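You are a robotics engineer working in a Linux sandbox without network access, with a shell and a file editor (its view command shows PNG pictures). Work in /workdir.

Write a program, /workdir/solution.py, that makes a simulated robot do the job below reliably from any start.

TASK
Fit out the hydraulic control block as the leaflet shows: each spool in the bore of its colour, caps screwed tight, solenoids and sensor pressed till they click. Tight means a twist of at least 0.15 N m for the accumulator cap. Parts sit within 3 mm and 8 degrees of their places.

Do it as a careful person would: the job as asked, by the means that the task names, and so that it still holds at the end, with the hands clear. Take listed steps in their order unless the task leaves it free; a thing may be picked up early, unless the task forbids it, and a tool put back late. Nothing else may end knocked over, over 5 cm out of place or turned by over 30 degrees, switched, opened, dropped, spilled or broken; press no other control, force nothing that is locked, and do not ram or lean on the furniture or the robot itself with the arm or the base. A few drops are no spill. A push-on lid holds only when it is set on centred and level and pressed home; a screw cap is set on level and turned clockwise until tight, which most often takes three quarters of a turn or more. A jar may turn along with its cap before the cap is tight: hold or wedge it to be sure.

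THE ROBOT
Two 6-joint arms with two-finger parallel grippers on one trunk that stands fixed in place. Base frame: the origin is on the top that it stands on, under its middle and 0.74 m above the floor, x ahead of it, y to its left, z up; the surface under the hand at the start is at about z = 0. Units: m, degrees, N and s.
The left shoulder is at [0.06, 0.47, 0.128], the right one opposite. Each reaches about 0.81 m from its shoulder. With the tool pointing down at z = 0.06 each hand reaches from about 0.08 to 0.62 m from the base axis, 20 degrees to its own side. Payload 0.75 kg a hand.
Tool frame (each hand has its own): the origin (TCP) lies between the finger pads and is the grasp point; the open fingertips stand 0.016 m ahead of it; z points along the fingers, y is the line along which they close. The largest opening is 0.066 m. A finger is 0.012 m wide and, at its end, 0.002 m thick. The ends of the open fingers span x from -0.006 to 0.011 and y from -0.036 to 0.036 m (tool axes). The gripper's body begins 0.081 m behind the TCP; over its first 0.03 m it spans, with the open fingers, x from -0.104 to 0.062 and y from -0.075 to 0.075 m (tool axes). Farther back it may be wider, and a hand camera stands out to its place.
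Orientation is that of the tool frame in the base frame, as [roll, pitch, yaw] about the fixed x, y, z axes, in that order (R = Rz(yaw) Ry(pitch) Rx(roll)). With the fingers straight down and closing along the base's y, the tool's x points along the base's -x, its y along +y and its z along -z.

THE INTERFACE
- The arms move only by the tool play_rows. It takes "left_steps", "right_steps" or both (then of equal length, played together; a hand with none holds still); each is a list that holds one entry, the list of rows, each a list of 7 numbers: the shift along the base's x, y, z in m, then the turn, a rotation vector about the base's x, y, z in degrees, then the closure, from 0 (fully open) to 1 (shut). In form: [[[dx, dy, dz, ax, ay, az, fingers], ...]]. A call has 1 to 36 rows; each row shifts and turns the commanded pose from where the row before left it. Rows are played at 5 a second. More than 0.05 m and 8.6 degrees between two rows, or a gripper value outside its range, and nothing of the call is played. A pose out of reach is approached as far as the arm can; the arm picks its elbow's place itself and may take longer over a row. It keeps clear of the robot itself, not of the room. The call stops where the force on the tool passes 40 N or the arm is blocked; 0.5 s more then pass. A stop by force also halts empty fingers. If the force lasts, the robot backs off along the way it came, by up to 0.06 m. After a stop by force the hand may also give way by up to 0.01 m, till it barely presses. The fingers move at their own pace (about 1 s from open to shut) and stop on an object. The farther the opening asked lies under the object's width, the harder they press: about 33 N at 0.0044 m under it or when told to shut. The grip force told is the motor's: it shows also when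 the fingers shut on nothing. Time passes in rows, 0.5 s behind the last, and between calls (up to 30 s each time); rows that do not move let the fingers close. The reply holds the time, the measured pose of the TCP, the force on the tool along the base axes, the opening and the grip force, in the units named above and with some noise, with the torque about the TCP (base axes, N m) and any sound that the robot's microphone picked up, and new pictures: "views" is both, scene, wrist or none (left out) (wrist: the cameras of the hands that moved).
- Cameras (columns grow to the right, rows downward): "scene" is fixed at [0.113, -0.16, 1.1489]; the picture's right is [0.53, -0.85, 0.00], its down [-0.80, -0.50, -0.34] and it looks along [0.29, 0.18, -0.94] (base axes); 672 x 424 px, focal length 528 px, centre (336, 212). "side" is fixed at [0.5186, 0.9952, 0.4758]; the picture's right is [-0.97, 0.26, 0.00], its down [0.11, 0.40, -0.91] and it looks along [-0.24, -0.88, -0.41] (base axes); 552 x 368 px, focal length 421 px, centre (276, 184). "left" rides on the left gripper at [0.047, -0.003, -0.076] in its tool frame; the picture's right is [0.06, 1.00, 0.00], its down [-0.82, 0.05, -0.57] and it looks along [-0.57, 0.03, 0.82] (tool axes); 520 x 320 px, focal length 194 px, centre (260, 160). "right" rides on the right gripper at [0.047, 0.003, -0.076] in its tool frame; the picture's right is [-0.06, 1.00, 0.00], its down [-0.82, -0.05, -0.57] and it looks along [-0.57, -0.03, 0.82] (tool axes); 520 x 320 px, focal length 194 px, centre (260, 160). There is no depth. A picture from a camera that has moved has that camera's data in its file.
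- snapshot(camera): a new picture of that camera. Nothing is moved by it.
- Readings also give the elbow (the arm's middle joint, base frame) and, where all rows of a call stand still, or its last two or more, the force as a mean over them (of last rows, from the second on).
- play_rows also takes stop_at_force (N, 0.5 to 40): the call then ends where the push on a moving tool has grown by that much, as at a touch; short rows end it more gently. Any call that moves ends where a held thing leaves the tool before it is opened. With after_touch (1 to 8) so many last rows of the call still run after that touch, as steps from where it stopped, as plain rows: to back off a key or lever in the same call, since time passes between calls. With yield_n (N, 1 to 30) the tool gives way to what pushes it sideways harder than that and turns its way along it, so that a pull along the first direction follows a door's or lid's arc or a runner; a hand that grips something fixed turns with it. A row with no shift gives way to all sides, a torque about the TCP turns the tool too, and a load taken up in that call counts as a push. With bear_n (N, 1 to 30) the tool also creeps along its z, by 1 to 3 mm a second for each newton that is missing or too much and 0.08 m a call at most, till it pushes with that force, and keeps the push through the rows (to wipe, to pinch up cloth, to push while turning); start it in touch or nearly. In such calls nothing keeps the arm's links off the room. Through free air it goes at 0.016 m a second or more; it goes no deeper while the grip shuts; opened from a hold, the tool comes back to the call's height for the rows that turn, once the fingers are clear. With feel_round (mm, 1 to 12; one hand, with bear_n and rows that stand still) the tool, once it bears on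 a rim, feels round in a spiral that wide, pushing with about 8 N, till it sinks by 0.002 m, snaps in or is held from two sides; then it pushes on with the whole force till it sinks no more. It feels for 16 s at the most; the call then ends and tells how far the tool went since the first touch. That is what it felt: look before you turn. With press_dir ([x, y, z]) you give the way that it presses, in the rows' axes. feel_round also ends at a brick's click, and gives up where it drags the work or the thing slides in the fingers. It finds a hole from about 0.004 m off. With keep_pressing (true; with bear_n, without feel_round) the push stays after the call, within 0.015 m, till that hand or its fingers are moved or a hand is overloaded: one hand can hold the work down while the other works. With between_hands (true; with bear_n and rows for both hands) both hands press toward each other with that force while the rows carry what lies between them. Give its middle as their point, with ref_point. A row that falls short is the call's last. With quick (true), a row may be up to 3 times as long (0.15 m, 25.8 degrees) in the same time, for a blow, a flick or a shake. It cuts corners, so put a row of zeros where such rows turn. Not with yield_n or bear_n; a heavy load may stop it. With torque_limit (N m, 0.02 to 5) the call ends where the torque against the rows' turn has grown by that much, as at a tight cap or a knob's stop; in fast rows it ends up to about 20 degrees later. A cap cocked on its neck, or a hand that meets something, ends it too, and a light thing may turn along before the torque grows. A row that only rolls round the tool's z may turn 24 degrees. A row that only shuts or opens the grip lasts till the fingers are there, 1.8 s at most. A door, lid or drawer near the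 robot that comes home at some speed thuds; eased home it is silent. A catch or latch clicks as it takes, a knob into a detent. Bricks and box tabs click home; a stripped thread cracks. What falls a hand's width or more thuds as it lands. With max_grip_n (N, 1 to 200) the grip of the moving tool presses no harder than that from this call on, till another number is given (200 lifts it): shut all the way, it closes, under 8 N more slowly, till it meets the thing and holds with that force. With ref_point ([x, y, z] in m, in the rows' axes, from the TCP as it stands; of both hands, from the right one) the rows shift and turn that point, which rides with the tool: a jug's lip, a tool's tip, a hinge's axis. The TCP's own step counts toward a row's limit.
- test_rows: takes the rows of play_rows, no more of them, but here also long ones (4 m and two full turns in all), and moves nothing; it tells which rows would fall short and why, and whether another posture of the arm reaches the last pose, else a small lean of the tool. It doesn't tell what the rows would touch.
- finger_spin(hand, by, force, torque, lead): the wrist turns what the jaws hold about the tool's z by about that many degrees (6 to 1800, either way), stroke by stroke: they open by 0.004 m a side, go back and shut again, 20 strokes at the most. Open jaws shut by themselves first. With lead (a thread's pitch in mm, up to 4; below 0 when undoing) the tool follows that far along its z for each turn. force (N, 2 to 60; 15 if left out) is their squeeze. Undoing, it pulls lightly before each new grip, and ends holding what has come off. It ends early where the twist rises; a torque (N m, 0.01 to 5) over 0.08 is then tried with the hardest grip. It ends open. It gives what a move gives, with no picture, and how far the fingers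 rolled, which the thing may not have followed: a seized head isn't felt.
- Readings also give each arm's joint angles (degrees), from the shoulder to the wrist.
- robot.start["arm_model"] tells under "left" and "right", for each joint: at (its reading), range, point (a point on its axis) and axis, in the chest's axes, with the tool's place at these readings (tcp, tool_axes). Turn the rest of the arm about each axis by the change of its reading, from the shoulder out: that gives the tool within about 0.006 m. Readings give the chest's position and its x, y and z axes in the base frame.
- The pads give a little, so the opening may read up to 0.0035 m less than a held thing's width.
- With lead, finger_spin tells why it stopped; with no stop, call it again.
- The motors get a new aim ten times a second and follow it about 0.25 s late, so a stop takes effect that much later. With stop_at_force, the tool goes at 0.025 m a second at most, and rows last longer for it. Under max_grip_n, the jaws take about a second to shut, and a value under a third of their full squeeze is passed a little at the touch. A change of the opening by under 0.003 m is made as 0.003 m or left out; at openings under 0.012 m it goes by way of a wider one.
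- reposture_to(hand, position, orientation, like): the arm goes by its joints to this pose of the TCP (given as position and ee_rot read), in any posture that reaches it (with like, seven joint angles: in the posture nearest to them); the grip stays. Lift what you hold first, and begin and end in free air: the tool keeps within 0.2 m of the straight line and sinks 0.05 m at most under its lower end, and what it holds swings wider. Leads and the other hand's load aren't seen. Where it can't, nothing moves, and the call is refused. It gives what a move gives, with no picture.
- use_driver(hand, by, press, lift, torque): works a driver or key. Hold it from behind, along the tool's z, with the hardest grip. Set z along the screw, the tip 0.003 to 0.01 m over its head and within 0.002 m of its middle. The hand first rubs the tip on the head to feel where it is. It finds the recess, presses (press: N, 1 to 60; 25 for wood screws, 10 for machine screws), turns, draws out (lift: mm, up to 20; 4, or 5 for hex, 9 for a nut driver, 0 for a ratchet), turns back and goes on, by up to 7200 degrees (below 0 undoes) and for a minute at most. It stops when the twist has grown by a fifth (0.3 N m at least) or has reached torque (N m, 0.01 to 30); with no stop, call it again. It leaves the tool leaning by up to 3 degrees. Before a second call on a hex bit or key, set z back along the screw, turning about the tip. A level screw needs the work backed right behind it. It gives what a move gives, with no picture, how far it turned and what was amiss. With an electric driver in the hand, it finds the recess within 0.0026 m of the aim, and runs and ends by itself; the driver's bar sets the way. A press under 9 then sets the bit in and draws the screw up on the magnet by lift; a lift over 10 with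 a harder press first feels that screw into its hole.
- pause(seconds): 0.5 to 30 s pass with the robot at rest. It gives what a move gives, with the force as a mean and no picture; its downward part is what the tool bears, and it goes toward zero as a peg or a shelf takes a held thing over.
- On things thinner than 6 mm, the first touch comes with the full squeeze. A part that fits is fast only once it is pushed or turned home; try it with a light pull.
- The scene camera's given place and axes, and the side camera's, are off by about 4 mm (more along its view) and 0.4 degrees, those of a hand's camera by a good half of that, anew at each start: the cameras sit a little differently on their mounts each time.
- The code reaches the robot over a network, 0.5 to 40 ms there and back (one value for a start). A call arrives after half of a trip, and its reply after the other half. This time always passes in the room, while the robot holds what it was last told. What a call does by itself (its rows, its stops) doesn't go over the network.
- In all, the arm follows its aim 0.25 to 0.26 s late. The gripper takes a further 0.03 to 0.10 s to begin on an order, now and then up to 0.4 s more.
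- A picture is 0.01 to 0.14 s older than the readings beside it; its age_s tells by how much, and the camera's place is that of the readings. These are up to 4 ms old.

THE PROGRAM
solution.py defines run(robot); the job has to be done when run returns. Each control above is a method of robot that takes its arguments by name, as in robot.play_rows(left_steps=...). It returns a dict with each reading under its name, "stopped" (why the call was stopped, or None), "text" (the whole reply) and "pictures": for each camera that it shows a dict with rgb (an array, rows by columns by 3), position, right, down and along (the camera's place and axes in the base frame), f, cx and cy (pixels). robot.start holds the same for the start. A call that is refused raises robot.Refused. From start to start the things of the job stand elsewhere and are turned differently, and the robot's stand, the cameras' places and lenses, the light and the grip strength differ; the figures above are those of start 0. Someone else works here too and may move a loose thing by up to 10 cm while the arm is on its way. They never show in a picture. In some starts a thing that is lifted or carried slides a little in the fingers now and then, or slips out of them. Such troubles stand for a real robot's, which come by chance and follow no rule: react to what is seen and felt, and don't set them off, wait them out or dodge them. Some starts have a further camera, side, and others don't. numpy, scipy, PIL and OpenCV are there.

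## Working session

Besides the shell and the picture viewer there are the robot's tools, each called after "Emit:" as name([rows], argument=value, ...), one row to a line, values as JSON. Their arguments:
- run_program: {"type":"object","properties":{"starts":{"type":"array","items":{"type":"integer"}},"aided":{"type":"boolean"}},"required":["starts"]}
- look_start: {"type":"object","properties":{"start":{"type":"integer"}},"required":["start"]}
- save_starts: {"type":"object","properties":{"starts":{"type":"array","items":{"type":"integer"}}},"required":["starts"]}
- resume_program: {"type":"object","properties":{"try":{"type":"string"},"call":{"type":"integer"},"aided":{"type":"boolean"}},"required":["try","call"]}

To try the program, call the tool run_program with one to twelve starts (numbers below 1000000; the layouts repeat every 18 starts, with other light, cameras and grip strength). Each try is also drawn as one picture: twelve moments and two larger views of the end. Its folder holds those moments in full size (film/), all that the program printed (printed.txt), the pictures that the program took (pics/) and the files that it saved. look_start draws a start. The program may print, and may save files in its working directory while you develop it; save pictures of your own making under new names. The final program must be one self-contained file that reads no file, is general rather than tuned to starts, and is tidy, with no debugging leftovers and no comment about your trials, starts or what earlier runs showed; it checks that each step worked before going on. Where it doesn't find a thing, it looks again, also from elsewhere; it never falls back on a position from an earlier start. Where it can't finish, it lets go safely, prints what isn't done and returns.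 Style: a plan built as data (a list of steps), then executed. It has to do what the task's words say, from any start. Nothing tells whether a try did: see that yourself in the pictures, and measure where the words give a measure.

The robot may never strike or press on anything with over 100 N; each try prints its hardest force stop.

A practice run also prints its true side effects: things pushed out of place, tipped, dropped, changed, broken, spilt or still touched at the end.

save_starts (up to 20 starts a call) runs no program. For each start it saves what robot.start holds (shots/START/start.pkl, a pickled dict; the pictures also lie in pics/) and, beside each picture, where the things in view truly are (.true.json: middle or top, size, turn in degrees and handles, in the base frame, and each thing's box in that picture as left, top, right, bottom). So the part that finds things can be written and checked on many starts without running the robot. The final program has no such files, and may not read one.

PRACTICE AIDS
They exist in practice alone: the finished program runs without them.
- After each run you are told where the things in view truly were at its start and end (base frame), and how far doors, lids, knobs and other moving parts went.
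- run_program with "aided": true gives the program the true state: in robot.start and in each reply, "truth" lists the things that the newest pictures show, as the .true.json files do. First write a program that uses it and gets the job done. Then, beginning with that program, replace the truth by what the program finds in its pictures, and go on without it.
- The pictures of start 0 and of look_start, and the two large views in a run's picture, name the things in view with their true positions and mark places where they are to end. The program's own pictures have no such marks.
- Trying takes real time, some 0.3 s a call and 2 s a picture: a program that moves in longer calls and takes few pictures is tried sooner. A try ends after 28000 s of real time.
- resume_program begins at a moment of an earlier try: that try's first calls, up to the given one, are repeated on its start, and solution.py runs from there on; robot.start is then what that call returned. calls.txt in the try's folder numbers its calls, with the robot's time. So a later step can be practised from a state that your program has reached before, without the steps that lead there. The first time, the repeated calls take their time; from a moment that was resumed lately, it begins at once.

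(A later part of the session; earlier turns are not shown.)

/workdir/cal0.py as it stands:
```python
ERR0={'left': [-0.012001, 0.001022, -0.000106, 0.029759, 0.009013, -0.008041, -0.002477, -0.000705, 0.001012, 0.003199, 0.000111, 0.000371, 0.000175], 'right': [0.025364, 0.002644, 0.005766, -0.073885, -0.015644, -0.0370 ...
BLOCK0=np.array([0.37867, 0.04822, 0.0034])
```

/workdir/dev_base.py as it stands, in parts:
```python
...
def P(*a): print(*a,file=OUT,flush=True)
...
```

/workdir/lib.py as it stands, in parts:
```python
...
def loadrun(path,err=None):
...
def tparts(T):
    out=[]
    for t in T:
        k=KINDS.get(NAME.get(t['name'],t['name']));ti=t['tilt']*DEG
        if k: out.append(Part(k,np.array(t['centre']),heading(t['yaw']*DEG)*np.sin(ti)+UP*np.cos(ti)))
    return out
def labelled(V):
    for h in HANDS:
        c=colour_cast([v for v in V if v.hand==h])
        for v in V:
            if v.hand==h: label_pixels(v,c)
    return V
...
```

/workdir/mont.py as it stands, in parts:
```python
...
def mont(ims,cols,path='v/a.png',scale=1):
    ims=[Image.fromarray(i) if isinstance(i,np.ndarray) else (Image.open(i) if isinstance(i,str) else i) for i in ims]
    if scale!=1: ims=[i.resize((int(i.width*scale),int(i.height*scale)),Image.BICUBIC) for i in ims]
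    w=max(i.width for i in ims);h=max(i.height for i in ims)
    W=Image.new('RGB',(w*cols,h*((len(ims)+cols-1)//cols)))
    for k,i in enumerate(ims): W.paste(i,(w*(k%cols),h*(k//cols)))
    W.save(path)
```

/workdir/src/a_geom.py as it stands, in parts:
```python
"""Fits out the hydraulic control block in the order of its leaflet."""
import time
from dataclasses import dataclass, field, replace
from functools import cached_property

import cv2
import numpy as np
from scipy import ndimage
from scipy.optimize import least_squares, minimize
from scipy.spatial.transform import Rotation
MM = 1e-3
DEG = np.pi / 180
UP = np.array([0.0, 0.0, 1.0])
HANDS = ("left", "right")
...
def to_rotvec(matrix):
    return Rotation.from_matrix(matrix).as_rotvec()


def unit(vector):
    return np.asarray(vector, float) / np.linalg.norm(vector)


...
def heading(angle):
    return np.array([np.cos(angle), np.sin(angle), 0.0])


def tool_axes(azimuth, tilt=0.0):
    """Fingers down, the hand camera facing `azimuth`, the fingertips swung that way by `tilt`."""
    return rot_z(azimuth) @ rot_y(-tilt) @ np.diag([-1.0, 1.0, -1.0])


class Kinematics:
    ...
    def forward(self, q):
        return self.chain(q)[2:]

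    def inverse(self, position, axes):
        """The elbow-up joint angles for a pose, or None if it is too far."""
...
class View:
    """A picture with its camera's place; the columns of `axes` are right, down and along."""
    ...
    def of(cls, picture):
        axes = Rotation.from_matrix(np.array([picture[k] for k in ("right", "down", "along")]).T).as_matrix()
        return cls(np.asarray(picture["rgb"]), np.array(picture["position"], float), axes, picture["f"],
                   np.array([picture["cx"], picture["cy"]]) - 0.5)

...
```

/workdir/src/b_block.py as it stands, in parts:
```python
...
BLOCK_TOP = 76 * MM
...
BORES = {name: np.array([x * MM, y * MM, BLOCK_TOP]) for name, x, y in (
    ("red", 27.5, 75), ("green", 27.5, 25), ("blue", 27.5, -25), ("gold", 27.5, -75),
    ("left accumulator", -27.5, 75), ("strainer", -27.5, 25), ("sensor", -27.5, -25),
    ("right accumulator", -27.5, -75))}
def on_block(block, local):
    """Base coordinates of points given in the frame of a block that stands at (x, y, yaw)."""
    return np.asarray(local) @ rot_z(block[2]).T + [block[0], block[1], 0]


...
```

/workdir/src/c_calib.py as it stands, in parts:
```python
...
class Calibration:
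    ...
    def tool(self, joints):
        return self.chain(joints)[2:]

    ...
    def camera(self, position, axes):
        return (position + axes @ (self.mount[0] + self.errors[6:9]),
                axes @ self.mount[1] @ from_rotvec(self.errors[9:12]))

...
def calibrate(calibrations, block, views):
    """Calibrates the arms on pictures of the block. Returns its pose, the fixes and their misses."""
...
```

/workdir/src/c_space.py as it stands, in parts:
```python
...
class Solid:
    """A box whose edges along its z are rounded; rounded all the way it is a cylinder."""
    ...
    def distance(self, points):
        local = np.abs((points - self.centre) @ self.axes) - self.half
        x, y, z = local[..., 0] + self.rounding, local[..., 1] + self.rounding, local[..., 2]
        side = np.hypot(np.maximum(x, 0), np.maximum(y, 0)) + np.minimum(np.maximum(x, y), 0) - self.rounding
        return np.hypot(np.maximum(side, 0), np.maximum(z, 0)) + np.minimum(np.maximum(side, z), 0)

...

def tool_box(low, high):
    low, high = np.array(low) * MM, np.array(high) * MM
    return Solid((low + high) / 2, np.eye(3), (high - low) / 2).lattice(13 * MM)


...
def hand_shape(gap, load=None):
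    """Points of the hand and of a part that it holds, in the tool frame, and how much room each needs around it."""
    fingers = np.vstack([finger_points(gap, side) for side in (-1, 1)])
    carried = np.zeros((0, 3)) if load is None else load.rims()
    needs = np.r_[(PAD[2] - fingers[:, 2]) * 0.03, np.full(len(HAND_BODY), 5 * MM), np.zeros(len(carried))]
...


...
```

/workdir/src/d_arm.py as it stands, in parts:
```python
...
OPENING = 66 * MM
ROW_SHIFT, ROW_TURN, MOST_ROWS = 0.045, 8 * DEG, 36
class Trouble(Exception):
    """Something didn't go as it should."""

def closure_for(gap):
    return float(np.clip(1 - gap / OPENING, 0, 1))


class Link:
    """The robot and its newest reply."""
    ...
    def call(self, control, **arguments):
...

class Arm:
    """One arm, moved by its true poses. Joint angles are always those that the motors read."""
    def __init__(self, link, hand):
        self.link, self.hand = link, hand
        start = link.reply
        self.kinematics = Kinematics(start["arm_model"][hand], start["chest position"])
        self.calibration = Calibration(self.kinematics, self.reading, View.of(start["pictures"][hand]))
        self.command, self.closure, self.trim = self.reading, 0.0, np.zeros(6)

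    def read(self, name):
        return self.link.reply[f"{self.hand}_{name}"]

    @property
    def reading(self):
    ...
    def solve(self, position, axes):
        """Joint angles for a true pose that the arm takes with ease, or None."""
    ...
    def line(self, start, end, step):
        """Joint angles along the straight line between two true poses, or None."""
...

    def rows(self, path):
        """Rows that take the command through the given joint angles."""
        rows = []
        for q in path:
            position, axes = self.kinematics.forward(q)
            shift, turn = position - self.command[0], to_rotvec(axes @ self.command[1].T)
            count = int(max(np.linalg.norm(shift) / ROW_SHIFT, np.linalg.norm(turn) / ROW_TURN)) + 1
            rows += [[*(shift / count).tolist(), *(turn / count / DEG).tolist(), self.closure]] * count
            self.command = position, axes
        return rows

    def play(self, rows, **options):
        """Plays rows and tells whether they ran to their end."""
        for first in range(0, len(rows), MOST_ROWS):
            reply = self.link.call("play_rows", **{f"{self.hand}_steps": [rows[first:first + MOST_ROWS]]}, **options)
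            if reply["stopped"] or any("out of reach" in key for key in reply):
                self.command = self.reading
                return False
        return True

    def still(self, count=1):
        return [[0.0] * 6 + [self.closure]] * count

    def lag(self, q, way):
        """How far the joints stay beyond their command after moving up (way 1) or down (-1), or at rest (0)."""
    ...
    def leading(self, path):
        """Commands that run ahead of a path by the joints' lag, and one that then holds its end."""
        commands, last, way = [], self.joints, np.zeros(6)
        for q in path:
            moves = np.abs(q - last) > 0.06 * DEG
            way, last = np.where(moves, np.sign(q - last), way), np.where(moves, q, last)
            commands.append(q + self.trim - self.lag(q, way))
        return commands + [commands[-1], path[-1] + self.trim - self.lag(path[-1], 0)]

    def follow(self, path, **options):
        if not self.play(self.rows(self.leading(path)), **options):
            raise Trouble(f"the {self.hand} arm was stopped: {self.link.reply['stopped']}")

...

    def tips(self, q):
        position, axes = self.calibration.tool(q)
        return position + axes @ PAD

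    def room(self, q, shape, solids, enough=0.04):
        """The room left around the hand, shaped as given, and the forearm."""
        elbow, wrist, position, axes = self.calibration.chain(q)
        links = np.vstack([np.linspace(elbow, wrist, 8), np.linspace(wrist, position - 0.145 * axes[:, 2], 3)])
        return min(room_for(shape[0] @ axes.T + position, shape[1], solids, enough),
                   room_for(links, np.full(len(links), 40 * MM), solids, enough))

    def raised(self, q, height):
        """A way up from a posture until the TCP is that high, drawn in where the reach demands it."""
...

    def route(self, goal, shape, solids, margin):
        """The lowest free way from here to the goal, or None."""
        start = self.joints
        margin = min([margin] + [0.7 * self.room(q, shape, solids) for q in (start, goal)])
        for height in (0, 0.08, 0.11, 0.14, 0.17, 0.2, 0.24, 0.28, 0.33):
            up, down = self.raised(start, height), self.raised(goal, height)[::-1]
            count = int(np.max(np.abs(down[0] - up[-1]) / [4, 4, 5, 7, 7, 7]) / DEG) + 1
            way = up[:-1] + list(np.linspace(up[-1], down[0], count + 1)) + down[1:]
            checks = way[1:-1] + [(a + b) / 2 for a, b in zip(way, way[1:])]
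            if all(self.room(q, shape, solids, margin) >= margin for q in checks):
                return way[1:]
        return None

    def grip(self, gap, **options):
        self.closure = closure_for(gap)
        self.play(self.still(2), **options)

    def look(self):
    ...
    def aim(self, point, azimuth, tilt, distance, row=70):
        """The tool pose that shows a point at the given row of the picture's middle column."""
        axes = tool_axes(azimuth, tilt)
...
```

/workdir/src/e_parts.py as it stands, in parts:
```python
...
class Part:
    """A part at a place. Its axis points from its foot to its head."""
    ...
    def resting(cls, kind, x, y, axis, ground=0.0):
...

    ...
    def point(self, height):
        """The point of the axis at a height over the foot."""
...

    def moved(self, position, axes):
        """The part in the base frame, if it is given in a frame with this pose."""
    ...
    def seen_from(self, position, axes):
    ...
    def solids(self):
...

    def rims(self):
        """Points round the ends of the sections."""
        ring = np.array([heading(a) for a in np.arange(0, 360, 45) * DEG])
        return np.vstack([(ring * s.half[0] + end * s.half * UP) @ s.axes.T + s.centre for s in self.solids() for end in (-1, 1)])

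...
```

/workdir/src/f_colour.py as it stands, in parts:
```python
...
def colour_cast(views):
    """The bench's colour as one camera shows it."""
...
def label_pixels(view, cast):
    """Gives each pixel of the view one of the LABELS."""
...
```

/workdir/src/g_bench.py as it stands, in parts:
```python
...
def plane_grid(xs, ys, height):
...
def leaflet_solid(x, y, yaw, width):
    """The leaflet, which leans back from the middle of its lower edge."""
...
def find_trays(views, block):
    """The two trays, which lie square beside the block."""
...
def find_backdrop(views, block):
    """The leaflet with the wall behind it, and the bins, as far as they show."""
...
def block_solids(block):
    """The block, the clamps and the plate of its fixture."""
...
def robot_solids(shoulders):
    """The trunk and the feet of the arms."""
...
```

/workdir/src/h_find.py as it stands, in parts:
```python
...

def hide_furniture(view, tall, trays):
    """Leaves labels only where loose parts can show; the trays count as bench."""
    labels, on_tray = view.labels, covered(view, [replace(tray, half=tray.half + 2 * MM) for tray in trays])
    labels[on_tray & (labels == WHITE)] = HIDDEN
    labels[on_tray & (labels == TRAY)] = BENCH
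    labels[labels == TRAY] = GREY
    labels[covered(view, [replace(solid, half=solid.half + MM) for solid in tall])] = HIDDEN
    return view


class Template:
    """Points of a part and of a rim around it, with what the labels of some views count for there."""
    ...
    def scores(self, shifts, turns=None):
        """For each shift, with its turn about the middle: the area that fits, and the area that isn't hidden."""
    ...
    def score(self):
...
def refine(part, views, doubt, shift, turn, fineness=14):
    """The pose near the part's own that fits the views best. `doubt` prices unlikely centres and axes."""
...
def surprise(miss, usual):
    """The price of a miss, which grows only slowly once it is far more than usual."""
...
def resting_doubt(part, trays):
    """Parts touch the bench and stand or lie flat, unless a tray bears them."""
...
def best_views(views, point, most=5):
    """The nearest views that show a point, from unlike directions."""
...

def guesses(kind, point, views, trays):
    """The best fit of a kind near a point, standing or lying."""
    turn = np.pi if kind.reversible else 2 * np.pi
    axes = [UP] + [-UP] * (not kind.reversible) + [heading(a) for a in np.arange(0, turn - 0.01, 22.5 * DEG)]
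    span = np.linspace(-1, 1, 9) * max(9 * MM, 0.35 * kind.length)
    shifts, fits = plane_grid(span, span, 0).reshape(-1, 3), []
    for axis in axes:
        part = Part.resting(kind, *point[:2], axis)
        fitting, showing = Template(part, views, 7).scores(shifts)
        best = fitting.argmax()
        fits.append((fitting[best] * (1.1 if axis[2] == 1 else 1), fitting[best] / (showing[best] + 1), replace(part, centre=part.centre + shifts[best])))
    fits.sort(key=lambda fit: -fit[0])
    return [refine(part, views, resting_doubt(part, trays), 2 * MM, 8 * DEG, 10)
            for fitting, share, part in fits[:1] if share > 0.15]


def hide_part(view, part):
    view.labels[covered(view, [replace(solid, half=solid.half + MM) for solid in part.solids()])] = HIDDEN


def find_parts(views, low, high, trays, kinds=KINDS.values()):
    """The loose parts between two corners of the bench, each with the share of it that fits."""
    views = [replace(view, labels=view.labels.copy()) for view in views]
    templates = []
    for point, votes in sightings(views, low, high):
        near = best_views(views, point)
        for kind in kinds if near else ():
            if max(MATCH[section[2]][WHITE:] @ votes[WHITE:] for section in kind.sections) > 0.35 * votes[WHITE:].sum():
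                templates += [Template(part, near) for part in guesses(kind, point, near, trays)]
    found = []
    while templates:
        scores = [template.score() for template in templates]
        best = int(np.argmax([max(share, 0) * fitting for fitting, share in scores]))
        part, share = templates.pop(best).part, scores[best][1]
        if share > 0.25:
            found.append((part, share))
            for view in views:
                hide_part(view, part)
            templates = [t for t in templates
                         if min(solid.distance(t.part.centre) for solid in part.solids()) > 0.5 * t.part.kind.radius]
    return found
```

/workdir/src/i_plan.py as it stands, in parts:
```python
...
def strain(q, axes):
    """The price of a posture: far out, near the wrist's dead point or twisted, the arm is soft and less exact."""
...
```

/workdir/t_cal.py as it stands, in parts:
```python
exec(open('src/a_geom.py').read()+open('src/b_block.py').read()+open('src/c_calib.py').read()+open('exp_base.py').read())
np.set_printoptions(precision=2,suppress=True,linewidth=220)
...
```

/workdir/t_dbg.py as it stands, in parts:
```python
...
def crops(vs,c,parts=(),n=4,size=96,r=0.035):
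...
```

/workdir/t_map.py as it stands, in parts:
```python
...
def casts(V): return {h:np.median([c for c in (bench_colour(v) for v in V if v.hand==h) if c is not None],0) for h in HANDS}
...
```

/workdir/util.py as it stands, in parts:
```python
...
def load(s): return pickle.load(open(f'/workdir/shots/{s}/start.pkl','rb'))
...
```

View /workdir/start0/pics/000_scene.png

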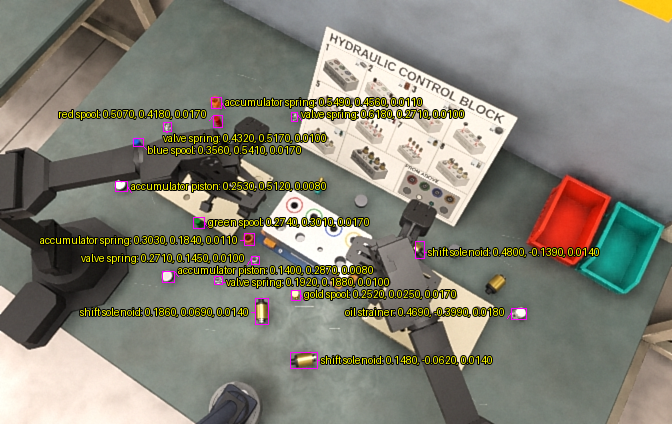

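```bash
cd /workdir && cat t_find.py t_dbg.py mont.py; ls runs runs/014_start0 runs/014_start0/* | head -80; cat runs/014_start0/out.txt | cut -c1-260
```

```text
exec(open('lib.py').read())
import sys
def prep(s):
    b,V,T,arms=data(s);labelled(V);tr=find_trays(V,b);bk=find_backdrop(V,b)
    fur=bk+block_solids(b)+robot_solids([a.kinematics.shoulder for a in arms.values()])
    for v in V: hide_furniture(v,fur,tr)
    return b,V,T,tr,fur
def align(F,PP):
    X=np.array([p.centre for p in PP]);Y=np.array([f.centre for f,_ in F]);R=np.eye(3);t=np.zeros(3)
    for lim in (0.016,0.005,0.004):
        Z=X@R.T+t;D=np.linalg.norm(Z[:,None]-Y,axis=-1);ok=D.min(1)<lim;A,B=X[ok],Y[D.argmin(1)][ok];a,b=A-A.mean(0),B-B.mean(0)
        R=rot_z(np.arctan2((a[:,0]*b[:,1]-a[:,1]*b[:,0]).sum(),(a[:,:2]*b[:,:2]).sum()));t=(B.mean(0)-R@A.mean(0))*[1,1,0]
    print('  rms',np.sqrt(((A@R.T+t-B)**2).mean(0))*1e3,ok.sum(),end='')
    return [p.moved(t,R) for p in PP]
def report(F,T):
    PP=align(F,tparts(T));used=set();out=[]
    for p in PP:
        if not F: break
        i=int(np.argmin([np.linalg.norm(f.centre-p.centre) for f,_ in F]));f,sh=F[i];d=(f.centre-p.centre)*1e3
        if np.linalg.norm(d)>12: out.append(f'MISS {p.kind.name} {p.centre}');continue
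        used.add(i);ang=np.degrees(np.arccos(min(1,abs(f.axis@p.axis))))
        if f.kind!=p.kind or np.linalg.norm(d)>3.5 or ang>7 or sh<0.4: out.append(f'{p.kind.name}->{f.kind.name if f.kind!=p.kind else ""} d{d.round()} a{ang:.0f}(z{p.axis[2]:.2f}/{f.axis[2]:.2f}) {p.centre[:2]} s{sh:.2f}')
    print('  '+'; '.join(out));print('   rest:','; '.join(f'{f.kind.name[:7]} {f.centre[:2]} z{f.axis[2]:.1f} s{sh:.2f}' for i,(f,sh) in enumerate(F) if i not in used))
if __name__=='__main__':
  for s in map(int,sys.argv[1:]):
    b,V,T,tr,fur=prep(s);t=time.time()
    F=find_parts(V,(-0.05,-0.68),(b[0]+0.33,0.68),tr);print(s,len(F),'%.0fs'%(time.time()-t));report(F,T)
exec(open('t_find.py').read().split("if __name__")[0])
def outline(im,v,p,u0,k,col=(255,0,255)):
    for so in p.solids():
        for z in (-1,1):
            a=np.linspace(0,6.3,40);pts=so.centre+np.c_[np.cos(a)*so.half[0],np.sin(a)*so.half[0],0*a+z*so.half[2]]@so.axes.T
            cv2.polylines(im,[(((v.project(pts)-u0+0.5)*k-0.5)*8).astype('i4')],False,col,1,cv2.LINE_AA,3)
def crops(vs,c,parts=(),n=4,size=96,r=0.035):
    ims=[]
    for v in vs[:n]:
        u=v.project(c);h=int(v.f*r/((c-v.position)@v.axes[:,2]))+2;u0=u.round()-h;g=np.stack(np.meshgrid(np.arange(2*h+1),np.arange(2*h+1)),-1)+u0
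        a=cv2.resize(sample(np.ascontiguousarray(v.rgb),g),(size,size),interpolation=cv2.INTER_CUBIC)
        l=cv2.resize(PAL[sample(v.labels,g,cv2.INTER_NEAREST,cv2.BORDER_CONSTANT)],(size,size),interpolation=cv2.INTER_NEAREST)
        for p in parts: outline(l,v,p,u0,size/(2*h+1))
        ims+=[a,l]
    return ims+[np.zeros((size,size,3),'u1')]*(2*n-len(ims))
def probe(V,tr,x,y):
    S=sightings(V,(x-0.04,y-0.04),(x+0.04,y+0.04));S=sorted(S,key=lambda s:np.hypot(*(s[0][:2]-[x,y])))
    c=np.array([x,y,0.01]);out=[]
    if S and np.hypot(*(S[0][0][:2]-[x,y]))<0.03: c=S[0][0];print((x,y),c,(S[0][1]/S[0][1].sum()*100).round().astype(int))
    else: print((x,y),'no sighting')
    vs=best_views(V,c)
    for k in KINDS.values():
        for p in guesses(k,c,vs,tr):
            t=Template(p,vs);f,sh=t.score();out.append((f,sh,p))
    out.sort(key=lambda o:-o[0]);print('    ','; '.join('%s z%.1f f%.0f s%.2f'%(p.kind.name,p.axis[2],f,sh) for f,sh,p in out[:4]))
    return crops(vs,c,[o[2] for o in out[:1]])
if __name__=='__main__':
    ims=[]
    for s,L in eval(sys.argv[1]).items():
        b,V,T,tr,fur=prep(s)
        for x,y in L: ims+=probe(V,tr,x,y)
    mont(ims,16)
from PIL import Image
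import numpy as np
def mont(ims,cols,path='v/a.png',scale=1):
    ims=[Image.fromarray(i) if isinstance(i,np.ndarray) else (Image.open(i) if isinstance(i,str) else i) for i in ims]
    if scale!=1: ims=[i.resize((int(i.width*scale),int(i.height*scale)),Image.BICUBIC) for i in ims]
    w=max(i.width for i in ims);h=max(i.height for i in ims)
    W=Image.new('RGB',(w*cols,h*((len(ims)+cols-1)//cols)))
    for k,i in enumerate(ims): W.paste(i,(w*(k%cols),h*(k//cols)))
    W.save(path)
runs/014_start0/calls.txt
runs/014_start0/film.png
runs/014_start0/log.pkl
runs/014_start0/out.txt
runs/014_start0/printed.txt
runs/014_start0/solution.py

runs:
002_start0
003_start0
004_start0
004_start10
004_start13
004_start16
004_start5
004_start7
005_start7
006_start0
007_start0
008_start0
009_start1
009_start10
009_start13
009_start16
009_start4
009_start5
009_start7
009_start9
010_start0
011_start1
012_start0
013_start0
014_start0

runs/014_start0:
calls.txt
film
film.png
log.pkl
out.txt
pics
printed.txt
solution.py

runs/014_start0/film:
00_0s.png
01_8s.png
02_20s.png
03_29s.png
04_35s.png
05_41s.png
06_55s.png
07_60s.png
08_65s.png
09_88s.png
10_132s.png
11_136s.png

runs/014_start0/pics:
000_left.json
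000_left.png
000_right.json
000_right.png
000_scene.json
000_scene.png
000_side.json
000_side.png
009_left.json
009_left.png
014_left.json
014_left.png
016_left.json
016_left.png
018_left.json
018_left.png
026_left.json
026_left.png
034_left.json
034_left.png
041_left.json
accumulator piston [0.14, 0.287, 0.008] [0.023, 0.023, 0.016] 96.0 0
   down tips [139.8 287.    8. ] F [0.9, 2.3, -0.1] gap 0.0401 grip 0.0 None {}
   shut tips [139.9 286.9   8. ] F [-0.6, 1.5, -0.4] gap 0.0217 grip 33.3 None {}
   up tips [140.1 286.9  68.6] F [0.0, -0.6, -0.6] gap 0.0217 grip 33.2 None {}
   in hand [ 2.99  2.24 15.64] [ 0.02  0.   -1.  ] [0.142, 0.288, 0.069] 1 96.0
push 0 0 [0.1 0.4 1. ] [ 0.9  1.2 -6.3] [-1.6, 1.8, -1.8] [ 0.9  1.2 -6.3] [-1.6, 1.8, -1.8] 3.5 
   in hand [ 2.81  1.31 15.58] [ 0.04  0.01 -1.  ] [0.352, 0.125, 0.097] 1 106.0
push 1 1 [0.7 1.9 1.4] [ 0.8  0.7 -2.2] [-0.4, -0.3, 3.2] [ 0.3  0.7 -7.9] [-4.0, 4.6, 0.3] 5.2 
   in hand [ 2.7   1.69 15.67] [ 0.04  0.01 -1.  ] [0.352, 0.127, 0.09] 1 106.0
push -1 1 [-1.1  0.7  1.8] [ 0.1  1.  -5.3] [-0.1, 1.3, -1.4] [ 0.1  1.  -5.3] [-0.1, 1.3, -1.4] 3.5 
   in hand [ 2.17  1.15 14.95] [ 0.04  0.01 -1.  ] [0.351, 0.126, 0.099] 1 106.0
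push -1.5 -1.5 [-2.5 -0.8  1.2] [ 0.4 -0.2 -1.9] [-2.8, 5.1, -0.9] [ 0.4 -0.2 -7.4] [1.2, -0.3, 10.8] 5.2 
   in hand [ 2.67  1.57 15.08] [ 0.06  0.01 -1.  ] [0.35, 0.127, 0.09] 2 106.0
push 1.5 -1.5 [ 1.5 -1.7  2.8] [ 1.6 -0.9 -2.6] [-0.9, 0.7, 6.0] [ 1.9 -0.9 -6.7] [-3.1, 4.8, 2.2] 5.2 
   in hand [ 2.94  1.95 11.02] [ 0.31  0.18 -0.93] [0.354, 0.124, 0.098] 20 99.0
feel 2 0 [ 2.3 -0.6  2.3] [ 2.3 -0.6  2.3] None [-0.6  1.4 -2.8] [-1.1, 4.7, 0.1] 19.2 {'stopped': None, 'the left tool went since the first touch': [-0.0037, 0.0035, -0.0012]}
   in hand [ 3.16  1.76 10.92] [ 0.31  0.18 -0.94] [0.348, 0.127, 0.097] 20 99.0
feel 0 -2.5 [ 0.9 -3.   2.9] [ 0.9 -3.   2.9] None [-0.3  1.5 -3.1] [-1.7, 2.5, -1.5] 18.5 {'stopped': 'stopped in row 4 (left hand): it sank and bears again, or is held from two sides; the commanded pose is now the measured one', 'the left tool went since the
   in hand [ 3.68  1.24 10.68] [ 0.28  0.18 -0.94] [0.35, 0.127, 0.099] 19 98.0
feel -2.5 2.5 [-2.3  2.9  1.8] [-2.3  2.9  1.8] None [ 0.9 -0.8 -2.9] [6.4, 6.0, 11.8] 19.5 {'stopped': None, 'the left tool went since the first touch': [0.0016, -0.0021, 0.0003]}
   in hand [ 3.61  1.65 11.02] [ 0.29  0.18 -0.94] [0.34, 0.117, 0.093] 19 98.0
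```

```bash
cd /workdir && df -h . | tail -1 && python3 - <<'E'
import re
s=open('src/d_arm.py').read()
s=s.replace("self.command, self.closure, self.trim = self.reading, 0.0, np.zeros(6)","self.command, self.closure = None, 0.0")
s=s.replace("commands.append(q + self.trim - self.lag(q, way))","commands.append(q - self.lag(q, way))")
s=s.replace("path[-1] + self.trim - self.lag(path[-1], 0)]","path[-1] - self.lag(path[-1], 0)]")
s=s.replace('''class Arm:
    """One arm, moved by its true poses. Joint angles are always those that the motors read."""
''','''class Arm:
    """One arm, moved by its true poses. Joint angles are always those that the motors read.

    `command` is the pose that the motors were last told, or None where a stop has left it unknown."""

''')
a=s.index("    def rows(self, path):");b=s.index("    def still(self")
s=s[:a]+'''    def rows(self, path):
        """Rows that take the command through the given joint angles."""
        rows = []
        for q in path:
            position, axes = self.kinematics.forward(q)
            shift, turn = position - self.command[0], to_rotvec(axes @ self.command[1].T)
            count = int(max(np.linalg.norm(shift) / ROW_SHIFT, np.linalg.norm(turn) / ROW_TURN)) + 1
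            rows += [[*(shift / count).tolist(), *(turn / count / DEG).tolist(), self.closure]] * count
            self.command = position, axes
        return rows

    def play(self, rows, **options):
        """Plays rows and tells whether they ran to their end."""
        for first in range(0, len(rows), MOST_ROWS):
            reply = self.link.call("play_rows", **{f"{self.hand}_steps": [rows[first:first + MOST_ROWS]]}, **options)
            if reply["stopped"] or any("out of reach" in key for key in reply):
                self.command = None
                return False
        return True

'''+s[b:]
a=s.index("    def follow(self");b=s.index("    def tips(self")
s=s[:a]+'''    def follow(self, path):
        if self.command is None:
            self.take_command()
        if not self.play(self.rows(self.leading(path))):
            raise Trouble(f"the {self.hand} arm was stopped: {self.link.reply['stopped']}")

    def glide(self, start, end, step=6 * MM):
        """Follows the straight line between two true poses."""
        path = self.line(start, end, step)
        if path is None:
            raise Trouble(f"the {self.hand} arm can't reach that far")
        self.follow(path)

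    def back_off(self, shift):
        """Shifts the tool from wherever it is commanded to."""
        self.play([[*(shift / 4).tolist(), 0.0, 0.0, 0.0, self.closure]] * 4)
        self.command = None

    def take_command(self):
        """Holds the present pose by an absolute order, so that the command is known again."""
        position, axes = self.kinematics.forward(self.joints - self.lag(self.joints, 0))
        self.link.call("reposture_to", hand=self.hand, position=position.tolist(), like=list(self.read("joint angles")),
                       orientation=Rotation.from_matrix(axes).as_euler("xyz", True).tolist())
        self.command = position, axes

'''+s[b:]
a=s.index("    def tips(self");b=s.index("    def room(self")
s=s[:a]+s[b:]
a=s.index("    def route(self");b=s.index("    def grip(self")
s=s[:a]+'''    def route(self, goal, shape, solids, margin):
        """The lowest free way from here to the goal that crosses over all that may lie on the bench, or None."""
        start = self.joints
        ends = [min(margin, room - 0.3 * abs(room) - MM) for room in (self.room(q, shape, solids) for q in (start, goal))]
        for height in (0.09, 0.11, 0.13, 0.15, 0.17, 0.2, 0.24, 0.28, 0.33):
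            up, down = self.raised(start, height), self.raised(goal, height)[::-1]
            count = int(np.max(np.abs(down[0] - up[-1]) / [4, 4, 5, 7, 7, 7]) / DEG) + 1
            across = np.linspace(up[-1], down[0], 2 * count + 1)
            legs = (across, solids + [CLUTTER], margin), (up[1:], solids, ends[0]), (down[:-1], solids, ends[1])
            if all(self.room(q, shape, near, margin) >= least for leg, near, least in legs for q in leg):
                return up[1:] + list(across[2::2]) + down[1:]
        return None

'''+s[b:]
open('src/d_arm.py','w').write(s)

s=open('src/c_space.py').read()
s=s.replace('''def tool_box(low, high):''','''# Whatever lies on the bench is lower than this.
CLUTTER = Solid.standing(0.4, 0, 0, (1, 1), 55 * MM)


def tool_box(low, high):''')
s+='''

def blocked(starts, ends, solids):
    """Which of the straight lines between these points run through one of the solids."""
    points = np.linspace(starts, ends, 24)
    return np.min([solid.distance(points) for solid in solids], 0).min(0) < 0
'''
open('src/c_space.py','w').write(s)

s=open('src/h_find.py').read()
a=s.index("def guesses(");b=s.index("def hide_part(")
s=s[:a]+'''def guesses(kind, point, views, trays):
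    """The best fits of a kind near a point, standing and lying."""
    span = np.linspace(-1, 1, 9) * max(9 * MM, 0.35 * kind.length)
    shifts = plane_grid(span, span, 0).reshape(-1, 3)

    def placed(axis):
        part = Part.resting(kind, *point[:2], axis)
        fitting, showing = Template(part, views, 7).scores(shifts)
        best = fitting.argmax()
        return fitting[best], fitting[best] / (showing[best] + 1), replace(part, centre=part.centre + shifts[best])

    standing = [UP] + [-UP] * (not kind.reversible)
    lying = [heading(a) for a in np.arange(0, 180 * len(standing), 22.5) * DEG]
    fits = [max(map(placed, axes), key=lambda fit: fit[0]) for axes in (standing, lying)]
    return [refine(part, views, resting_doubt(part, trays), 2 * MM, 8 * DEG, 10)
            for fitting, share, part in fits if share > 0.15 and fitting > 0.75 * max(fit[0] for fit in fits)]


'''+s[b:]
s=s.replace('''        best = int(np.argmax([max(share, 0) * fitting for fitting, share in scores]))
''','''        likely = [1.2 if t.part.axis[2] > 0.95 and not t.part.kind.lies else 1 for t in templates]
        best = int(np.argmax(np.multiply(likely, [max(share, 0) * fitting for fitting, share in scores])))
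''')
s+='''

def measure_held(held, view, camera):
    """A held part's pose in the tool frame, where the camera has this place, and the share of the part that fits."""
    view = replace(view, position=camera[0], axes=camera[1])

    def doubt(centres, axes):
        shift = centres - held.centre
        between = centres[:, 1] + axes[:, 1] * (held.kind.grip - held.kind.length / 2)
        return ((between / (0.5 * MM)) ** 2 + (axes[:, 1] / (1.5 * DEG)) ** 2 + surprise(shift[:, 0], 2 * MM)
                + surprise(shift[:, 2], MM) + surprise(np.cross(held.axis, axes)[:, 1], 1.5 * DEG))

    part = refine(held, [view], doubt, 2 * MM, 5 * DEG, 28)
    return part, Template(part, [view], 28).score()[1]
'''
open('src/h_find.py','w').write(s)
E
cat > t_held.py <<'E'
exec(open('t_dbg.py').read().split("if __name__=='__main__':\n    ims")[0])
ims=[]
for run in ('012','013','014'):
    s,L,arms,V=loadrun(f'runs/{run}_start0',ERR0);labelled(V)
    for v in V:
        if not v.tag.startswith('held'): continue
        a=arms[v.hand];p,R=a.calibration.tool(v.joints)
        hide_furniture(v,block_solids(BLOCK0),[Solid.standing(*on_block(BLOCK0,[-0.0095,y,0])[:2],BLOCK0[2],TRAY_HALF,TRAY_TOP) for y in(.2855,-.2855)])
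        t=min(tparts(v.truth),key=lambda t:np.linalg.norm(t.centre-p));t.centre=t.centre-[0.0013,0.0015,0];h=t.seen_from(p,R)
        g=Part(h.kind,h.centre*[0,0,1]+[0.004,0,0],-UP);cam=a.calibration.camera(np.zeros(3),np.eye(3))
        t0=time.time();m,sh=measure_held(g,v,cam)
        print(run,v.tag,h.centre*1e3,h.axis,'|',m.centre*1e3,m.axis,'%.2f %.1fs'%(sh,time.time()-t0))
        ims+=crops([v],t.centre,[m.moved(p,R)],1,200,0.03)
mont(ims,6)
E
python3 t_held.py
```

```text
/dev/vda        252G  2.3G   79G   3% /
012 held accumulator spring [ 4.62 -0.84 16.21] [ 0.  0. -1.] | [ 6.28 -0.3  16.48] [ 0.32 -0.   -0.95] 0.61 0.3s
012 held accumulator piston [10.36 -2.02 89.52] [-0.03 -0.   -1.  ] | [ 8.7  -0.79 89.84] [ 0.   -0.01 -1.  ] 0.65 0.3s
012 held valve spring [-25.19 -49.83  92.31] [-0.03  0.   -1.  ] | [ 3.98 -0.   92.29] [ 0.  0. -1.] -0.36 0.3s
012 held red spool [ 9.64  0.28 97.01] [-0.03 -0.   -1.  ] | [ 9.64  0.26 96.98] [ 0.    0.01 -1.  ] 0.90 0.2s
013 held accumulator spring [ 5.17 -1.16 17.02] [-0.  0. -1.] | [ 4.91 -0.07 17.14] [ 0.01  0.   -1.  ] 0.60 0.3s
013 held accumulator piston [ 3.41 -0.48 16.24] [-0.  0. -1.] | [ 3.16 -0.11 16.49] [ 0. -0. -1.] 0.41 0.4s
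013 held valve spring [ 2.8  -0.97 16.93] [ 0.  0. -1.] | [ 2.33 -0.01 16.97] [ 0.  0. -1.] 0.88 0.3s
013 held red spool [ 4.61 -1.74 25.36] [-0.01 -0.01 -1.  ] | [ 4.19 -0.17 25.68] [ 0.01  0.   -1.  ] 0.88 0.2s
014 held accumulator piston [ 3.13 -0.39 15.39] [ 0.02  0.   -1.  ] | [ 2.53 -0.03 15.66] [ 0. -0. -1.] 0.40 0.3s
```

View /workdir/v/a.png

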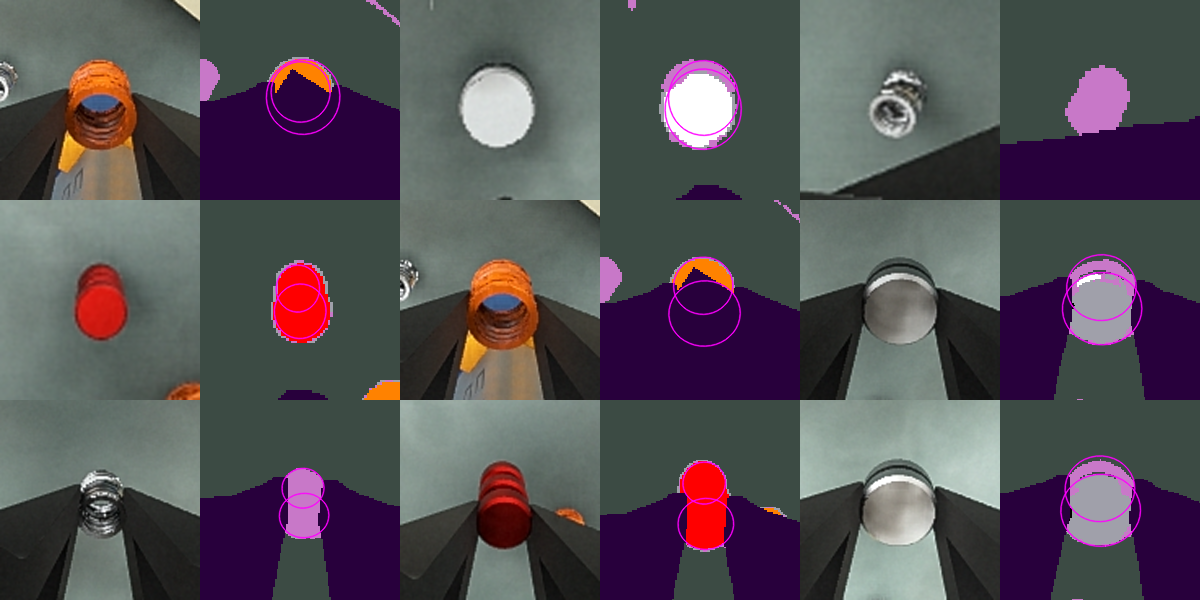

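```bash
cd /workdir && cat > src/j_cell.py <<'E'

# ---------------------------------------------------------------- the work cell

# Ways to look at a point: the tool's tilt in degrees and the row of the picture that shows the point.
GLANCES = ((0, 70), (20, 70), (45, 70), (0, 130), (0, 190), (-20, 130))


def nearest_first(start, postures):
    left, tour = list(postures), [start]
    while left:
        tour.append(left.pop(int(np.argmin([np.abs(q - tour[-1]).max() for q in left]))))
    return tour[1:]


def block_tour(arm, block, solids, count, seed):
    """Postures, as unlike as can be, from which the hand camera sees the block."""
    rng = np.random.default_rng(seed)
    shape, found = hand_shape(OPENING), []
    for _ in range(500):
        spot = on_block(block, [0.01, rng.uniform(-0.05, 0.05), BLOCK_TOP])
        azimuth, tilt, distance, row = rng.uniform([-np.pi, 0, 0.15, 60], [np.pi, 42 * DEG, 0.25, 100])
        q = arm.solve(*arm.aim(spot, azimuth, tilt, distance, row))
        if q is not None and arm.room(q, shape, solids) > 0.03:
            found.append(q)
    if len(found) <= count:
        return found
    scaled, chosen = found / np.std(found, 0), [0]
    while len(chosen) < count:
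        chosen.append(np.linalg.norm(scaled[:, None] - scaled[chosen], axis=-1).min(1).argmax())
    return [found[i] for i in chosen]


def bench_tour(arm, solids, swing=0.0):
    """Postures from which the hand camera sees the arm's half of the bench."""
    shape, found = hand_shape(OPENING), []
    for radius, tilt in ((0.19, -12), (0.3, -3), (0.4, 5), (0.48, 20)):
        for waist in (-50, -20, 10, 40, 68):
            azimuth = (waist * DEG - swing) * arm.kinematics.signs[0]
            spot = arm.kinematics.shoulder * [1, 1, 0] + radius * heading(azimuth)
            options = (arm.solve(spot + UP * z, tool_axes(azimuth, tilt * DEG)) for z in (0.19, 0.24, 0.3))
            q = next((q for q in options if q is not None and arm.room(q, shape, solids) > 0.025), None)
            if q is not None and abs(spot[1]) < 0.66:
                found.append(q)
    return found


def lookouts(arm, point, solids, count, distances, taken=()):
    """Postures that show a point from close by and from directions unlike each other and those of the views taken."""
    shape, options = hand_shape(OPENING), []
    for azimuth, (tilt, row), distance in product(np.arange(0, 360, 30) * DEG, GLANCES, distances):
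        position, axes = arm.aim(point, azimuth, tilt * DEG, distance, row)
        q = arm.solve(position, axes)
        if q is not None:
            eye = arm.calibration.camera(position, axes)[0]
            options.append((q, eye, strain(q, axes) + distance / 0.03 + 3 * unit(eye - point)[2]))
    if not options:
        return []
    postures, eyes, costs = map(np.array, zip(*options))
    sights = (eyes - point) / np.linalg.norm(eyes - point, axis=1, keepdims=True)
    costs += 20 * blocked(eyes, point + 0.03 * sights, solids)
    seen, chosen = [unit(view.position - point) for view in taken], []
    while len(chosen) < count and np.isfinite(costs).any():
        alike = sum(12 * np.clip((sights @ sight - 0.6) / 0.4, 0, 1) ** 2 for sight in seen)
        best = np.argmin(costs + alike + np.abs(postures - ([arm.joints] + chosen)[-1]).max(1))
        costs[best] = np.inf
        if arm.room(postures[best], shape, solids + [CLUTTER]) > 8 * MM:
            chosen.append(postures[best])
            seen.append(sights[best])
    return chosen


class Cell:
    """The robot and what it knows of the things around it."""

    def __init__(self, robot):
        self.link = Link(robot)
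        self.arms = [Arm(self.link, hand) for hand in HANDS]
        self.tall = robot_solids([arm.kinematics.shoulder for arm in self.arms])
        self.block, self.trays, self.casts = None, [], {}
        self.loose, self.fitted = {}, {}
        self.margin = 25 * MM

    def mouth(self, bore):
        return on_block(self.block, BORES[bore])

    def solids(self, without=None):
        parts = (part for part in (*self.loose, *self.fitted.values()) if part is not without)
        return self.tall + self.trays + [solid for part in parts for solid in part.solids()]

    def move(self, arm, q, load=None, without=None):
        shape, solids = hand_shape(arm.gap, load), self.solids(without)
        way = arm.route(q, shape, solids, self.margin) or arm.route(q, shape, solids, self.margin / 2)
        if way is None:
            raise Trouble(f"there is no free way for the {arm.hand} arm")
        arm.follow(way)

    def park(self, arm):
        q = arm.kinematics.inverse(arm.kinematics.shoulder * [1, 0.96, 0] + [0.27, 0, 0.2], tool_axes(0))
        if np.abs(q - arm.joints).max() > 5 * DEG:
            self.move(arm, q)

    def travel(self, arm, q, load=None, without=None):
        """Takes one arm to a posture, with the other one out of the way."""
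        for other in self.arms:
            if other is not arm:
                self.park(other)
        self.move(arm, q, load, without)

    def tour(self, arm, postures):
        """Pictures from those of the postures that the arm can get to."""
        arm.grip(OPENING)
        views = []
        for q in nearest_first(arm.joints, postures):
            try:
                self.travel(arm, q)
            except NoWay:
                continue
            views.append(arm.look())
        return views

    def labelled(self, view):
        return hide_furniture(label_pixels(view, self.casts[view.hand]), self.tall, self.trays, self.fitted.values())

    def spot_block(self):
        """The block's rough pose, as most of the cameras agree on it."""
        views = [View.of(picture) for picture in self.link.robot.start["pictures"].values()]
        for arm in self.arms:
            self.park(arm)
        views += [View.of(self.link.call("snapshot", camera=camera)["pictures"][camera])
                  for camera in self.link.robot.start["pictures"] if camera not in HANDS]
        for arm in (None, *self.arms):
            if arm is not None:
                postures = (arm.solve(np.array([x, 0.15 * arm.kinematics.signs[0] * -1, 0.27]), tool_axes(0)) for x in (0.2, 0.35))
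                views += self.tour(arm, [q for q in postures if q is not None])
            poses = np.array([pose for pose in map(find_block, views) if pose is not None]).reshape(-1, 3)
            agree = (np.abs(poses[:, None] - poses) < [0.035, 0.035, 0.25]).all(-1)
            if agree.sum(1).max(initial=0) >= 2:
                return np.median(poses[agree[agree.sum(1).argmax()]], 0)
        raise Trouble("the block wasn't found")

    def prepare(self):
        """Finds the block, calibrates the arms on it and maps the bench."""
        robot, views = self.tall, []
        self.block = self.spot_block()
        for seed in range(3):
            self.tall = robot + block_solids(self.block) + [leaflet_solid(self.block[0] + 0.14, self.block[1], 0, 0.8)]
            for arm in self.arms:
                views += self.tour(arm, block_tour(arm, self.block, self.solids() + [CLUTTER], 12, seed))
            self.block, fixes, misses = calibrate({arm.hand: arm.calibration for arm in self.arms}, self.block, views)
            P('cal', self.block, len(fixes), misses)  # dev
            if all(sum(fix.view.hand == hand and miss < 5 for fix, miss in zip(fixes, misses)) >= 7 for hand in HANDS):
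                break
        else:
            raise Trouble("the arms couldn't be calibrated on the block")
        for arm in self.arms[::-1]:
            views += self.tour(arm, bench_tour(arm, self.solids() + [CLUTTER]))
        self.casts = {hand: colour_cast([view for view in views if view.hand == hand]) for hand in HANDS}
        for view in views:
            label_pixels(view, self.casts[view.hand])
        self.trays = find_trays(views, self.block)
        self.tall = robot + block_solids(self.block) + (find_backdrop(views, self.block) or self.tall[-1:])
        self.margin = 12 * MM
        self.update(views, *self.bench)

    @property
    def bench(self):
        """The corners of the area where parts are looked for."""
        return np.array([-0.05, -0.68]), np.array([self.block[0] + 0.33, 0.68])

    def update(self, views, low, high):
        """Takes the loose parts between two corners from these views. Returns those that it found."""
        views = [self.labelled(view) for view in views]

        def inside(part):
            return (part.centre[:2] > low).all() and (part.centre[:2] < high).all() and best_views(views, part.centre)

        self.loose = {part: share for part, share in self.loose.items() if not inside(part)}
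        found = dict(find_parts(views, low - 0.015, high + 0.015, self.trays))
        found = {part: share for part, share in found.items() if inside(part) or not any(part.meets(old) for old in self.loose)}
        self.loose = {old: share for old, share in self.loose.items() if not any(part.meets(old) for part in found)} | found
        P('   found', '; '.join('%s %s z%.2f s%.2f' % (p.kind.name, (p.centre * 1e3).round(), p.axis[2], s) for p, s in found.items()))  # dev
        return list(found)

    def inspect(self, arm, point, reach, count=2):
        """Looks closely at the bench around a point. Returns the parts found there."""
        distances = np.array([0.09, 0.12, 0.15]) + reach
        views = self.tour(arm, lookouts(arm, point, self.solids(), count, distances))
        return self.update(views, point[:2] - reach, point[:2] + reach) if views else []

    def survey(self, swing):
        views = [view for arm in self.arms for view in self.tour(arm, bench_tour(arm, self.solids() + [CLUTTER], swing))]
        self.update(views, *self.bench)

    def clear_view(self, arm, held, near, axes):
        """A posture near a place in which the hand camera sees the held part with nothing but the bench behind it."""
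        solids, shape, options = self.solids(), hand_shape(arm.gap, held), []
        eye = arm.calibration.camera(np.zeros(3), axes)[0]
        rays = (held.centre + (held.rims() - held.centre) * 1.3) @ axes.T - eye
        lowest = (shape[0] @ axes.T)[:, 2].min()
        for shift, height in product(plane_grid(*[np.arange(-0.18, 0.19, 0.03)] * 2, 0).reshape(-1, 3), (0.07, 0.1)):
            position = near * [1, 1, 0] + shift + UP * (height - lowest)
            q = arm.solve(position, axes)
            if q is not None:
                options.append((np.linalg.norm(position - near) / 0.1 + 0.3 * strain(q, axes), q, position + eye))
        best = np.inf, None
        for cost, q, start in sorted(options, key=lambda option: option[0]):
            if cost < best[0] and arm.room(q, shape, solids) > self.margin:
                ends = start + rays * (start[2] - 0.014) / np.maximum(-rays[:, 2:], 0.02)
                hidden = blocked(start + rays, ends, solids) | (np.abs(ends[:, :2] - [0.35, 0]) > [0.4, 0.68]).any(1)
                best = min(best, (cost + 12 * hidden.mean(), q), key=lambda option: option[0])
        return best[1]

    def held_part(self, arm, held):
        """The held part's pose in the hand as a new picture shows it, and the share of it that fits."""
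        view = self.labelled(arm.look())
        for part in self.loose:
            hide_part(view, part)
        return measure_held(held, view, arm.calibration.camera(np.zeros(3), np.eye(3)))
E
python3 - <<'E'
s=open('src/a_geom.py').read()
s=s.replace("from functools import cached_property\n","from functools import cached_property\nfrom itertools import product\n").replace("import time\n","import time  # dev\n").replace("from scipy import ndimage\n","").replace("import least_squares, minimize","import least_squares")
open('src/a_geom.py','w').write(s)
s=open('src/d_arm.py').read()
s=s.replace('''def closure_for(gap):''','''class NoWay(Trouble):
    """An arm has no free way to where it should go."""


def closure_for(gap):''')
s=s.replace('''        self.closure = closure_for(gap)
        self.play(self.still(2), **options)
''','''        if closure_for(gap) != self.closure:
            self.closure = closure_for(gap)
            self.play(self.still(2), **options)
''')
open('src/d_arm.py','w').write(s)
s=open('src/j_cell.py').read()
s=s.replace('raise Trouble(f"there is no free way','raise NoWay(f"there is no free way').replace("0.15 * arm.kinematics.signs[0] * -1","0.3 * arm.kinematics.shoulder[1]")
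open('src/j_cell.py','w').write(s)
s=open('src/e_parts.py').read()
s=s.replace('''    def rims(self):''','''    def meets(self, other):
        """Whether the other part's middle lies in this one, so that both can only be one and the same."""
        return min(solid.distance(other.centre) for solid in self.solids()) < 0.5 * other.kind.radius

    def rims(self):''')
open('src/e_parts.py','w').write(s)
s=open('src/h_find.py').read()
s=s.replace('''            templates = [t for t in templates
                         if min(solid.distance(t.part.centre) for solid in part.solids()) > 0.5 * t.part.kind.radius]
''','''            templates = [template for template in templates if not part.meets(template.part)]
''')
s=s.replace("def hide_furniture(view, tall, trays):","def hide_furniture(view, tall, trays, fitted=()):")
s=s.replace('''for solid in tall])] = HIDDEN
''','''for solid in tall])] = HIDDEN
    for part in fitted:
        hide_part(view, part)
''')
open('src/h_find.py','w').write(s)
E
grep -n "ndimage\|minimize(" src/*.py; cat runs/014_start0/calls.txt | head -20; python3 - <<'E'
import pickle
s,L=pickle.load(open('/workdir/runs/014_start0/log.pkl','rb'))
print([k for k in s]); print(L[0][0],L[0][2],[k for k in L[0][3]]); print(L[3][3]['text'][:1500])
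E
```

```text
1 0.8 s reposture_to
2 4.1 s play_rows
3 4.8 s reposture_to
4 8.2 s play_rows
5 9.1 s play_rows
6 13.9 s play_rows
7 13.9 s snapshot
8 15.2 s play_rows
9 18.4 s play_rows
10 20.5 s play_rows
11 20.5 s snapshot
12 21.9 s play_rows
13 21.9 s snapshot
14 24.4 s play_rows
15 24.4 s snapshot
16 29.2 s play_rows
17 30.7 s play_rows
18 32.7 s play_rows
19 34.0 s play_rows
20 34.8 s reposture_to
['stopped', 'text', 'time_s', 'left_position', 'left_ee_rot', 'left_ft_force', 'left_ft_torque', 'left_finger_gap', 'left_grasp_force', 'left_joint angles', 'left_elbow', 'right_position', 'right_ee_rot', 'right_ft_force', 'right_ft_torque', 'right_finger_gap', 'right_grasp_force', 'right_joint angles', 'right_elbow', 'chest position', 'chest axes', 'truth', 'pictures', 'arm_model']
reposture_to {'hand': 'left', 'position': [0.30609999999999987, 0.17900000000000002, 0.24730000000000005], 'orientation': [179.5, -0.30000000000000676, -179.99999999999997]} ['stopped', 'text', 'time_s', 'left_position', 'left_ee_rot', 'left_ft_force', 'left_ft_torque', 'left_finger_gap', 'left_grasp_force', 'left_joint angles', 'left_elbow', 'right_position', 'right_ee_rot', 'right_ft_force', 'right_ft_torque', 'right_finger_gap', 'right_grasp_force', 'right_joint angles', 'right_elbow', 'chest position', 'chest axes', 'truth', 'pictures']
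time_s: 8.2
left_position: [0.3311, 0.4508, 0.1992]
left_ee_rot: [180.0, 0.0, 180.0]
left_ft_force: [0.3, 0.3, -2.0]
left_ft_torque: [-0.04, -0.06, 0.03]
left_finger_gap: 0.0659
left_grasp_force: 0.0
left_joint angles: [4.1, -16.2, 0.0, 112.6, 0.0, 83.6, 4.0]
left_elbow: [0.034, 0.472, 0.433]
right_position: [0.3301, -0.4495, 0.1968]
right_ee_rot: [-180.0, -0.3, -179.9]
right_ft_force: [-1.2, 0.4, -3.4]
right_ft_torque: [-0.03, -0.17, -0.01]
right_finger_gap: 0.0659
right_grasp_force: 0.1
right_joint angles: [4.3, -16.1, 0.0, 113.0, 0.1, 83.4, 4.2]
right_elbow: [0.0339, -0.472, 0.4328]
right joints allow a turn about the tool's z of: [170.0, -180.0]
chest position: [-0.0001, -0.0003, 0.1281]
chest axes: [[1.0, 0.0, 0.0], [0.0, 1.0, 0.0], [0.0, 0.0, 1.0]]
```

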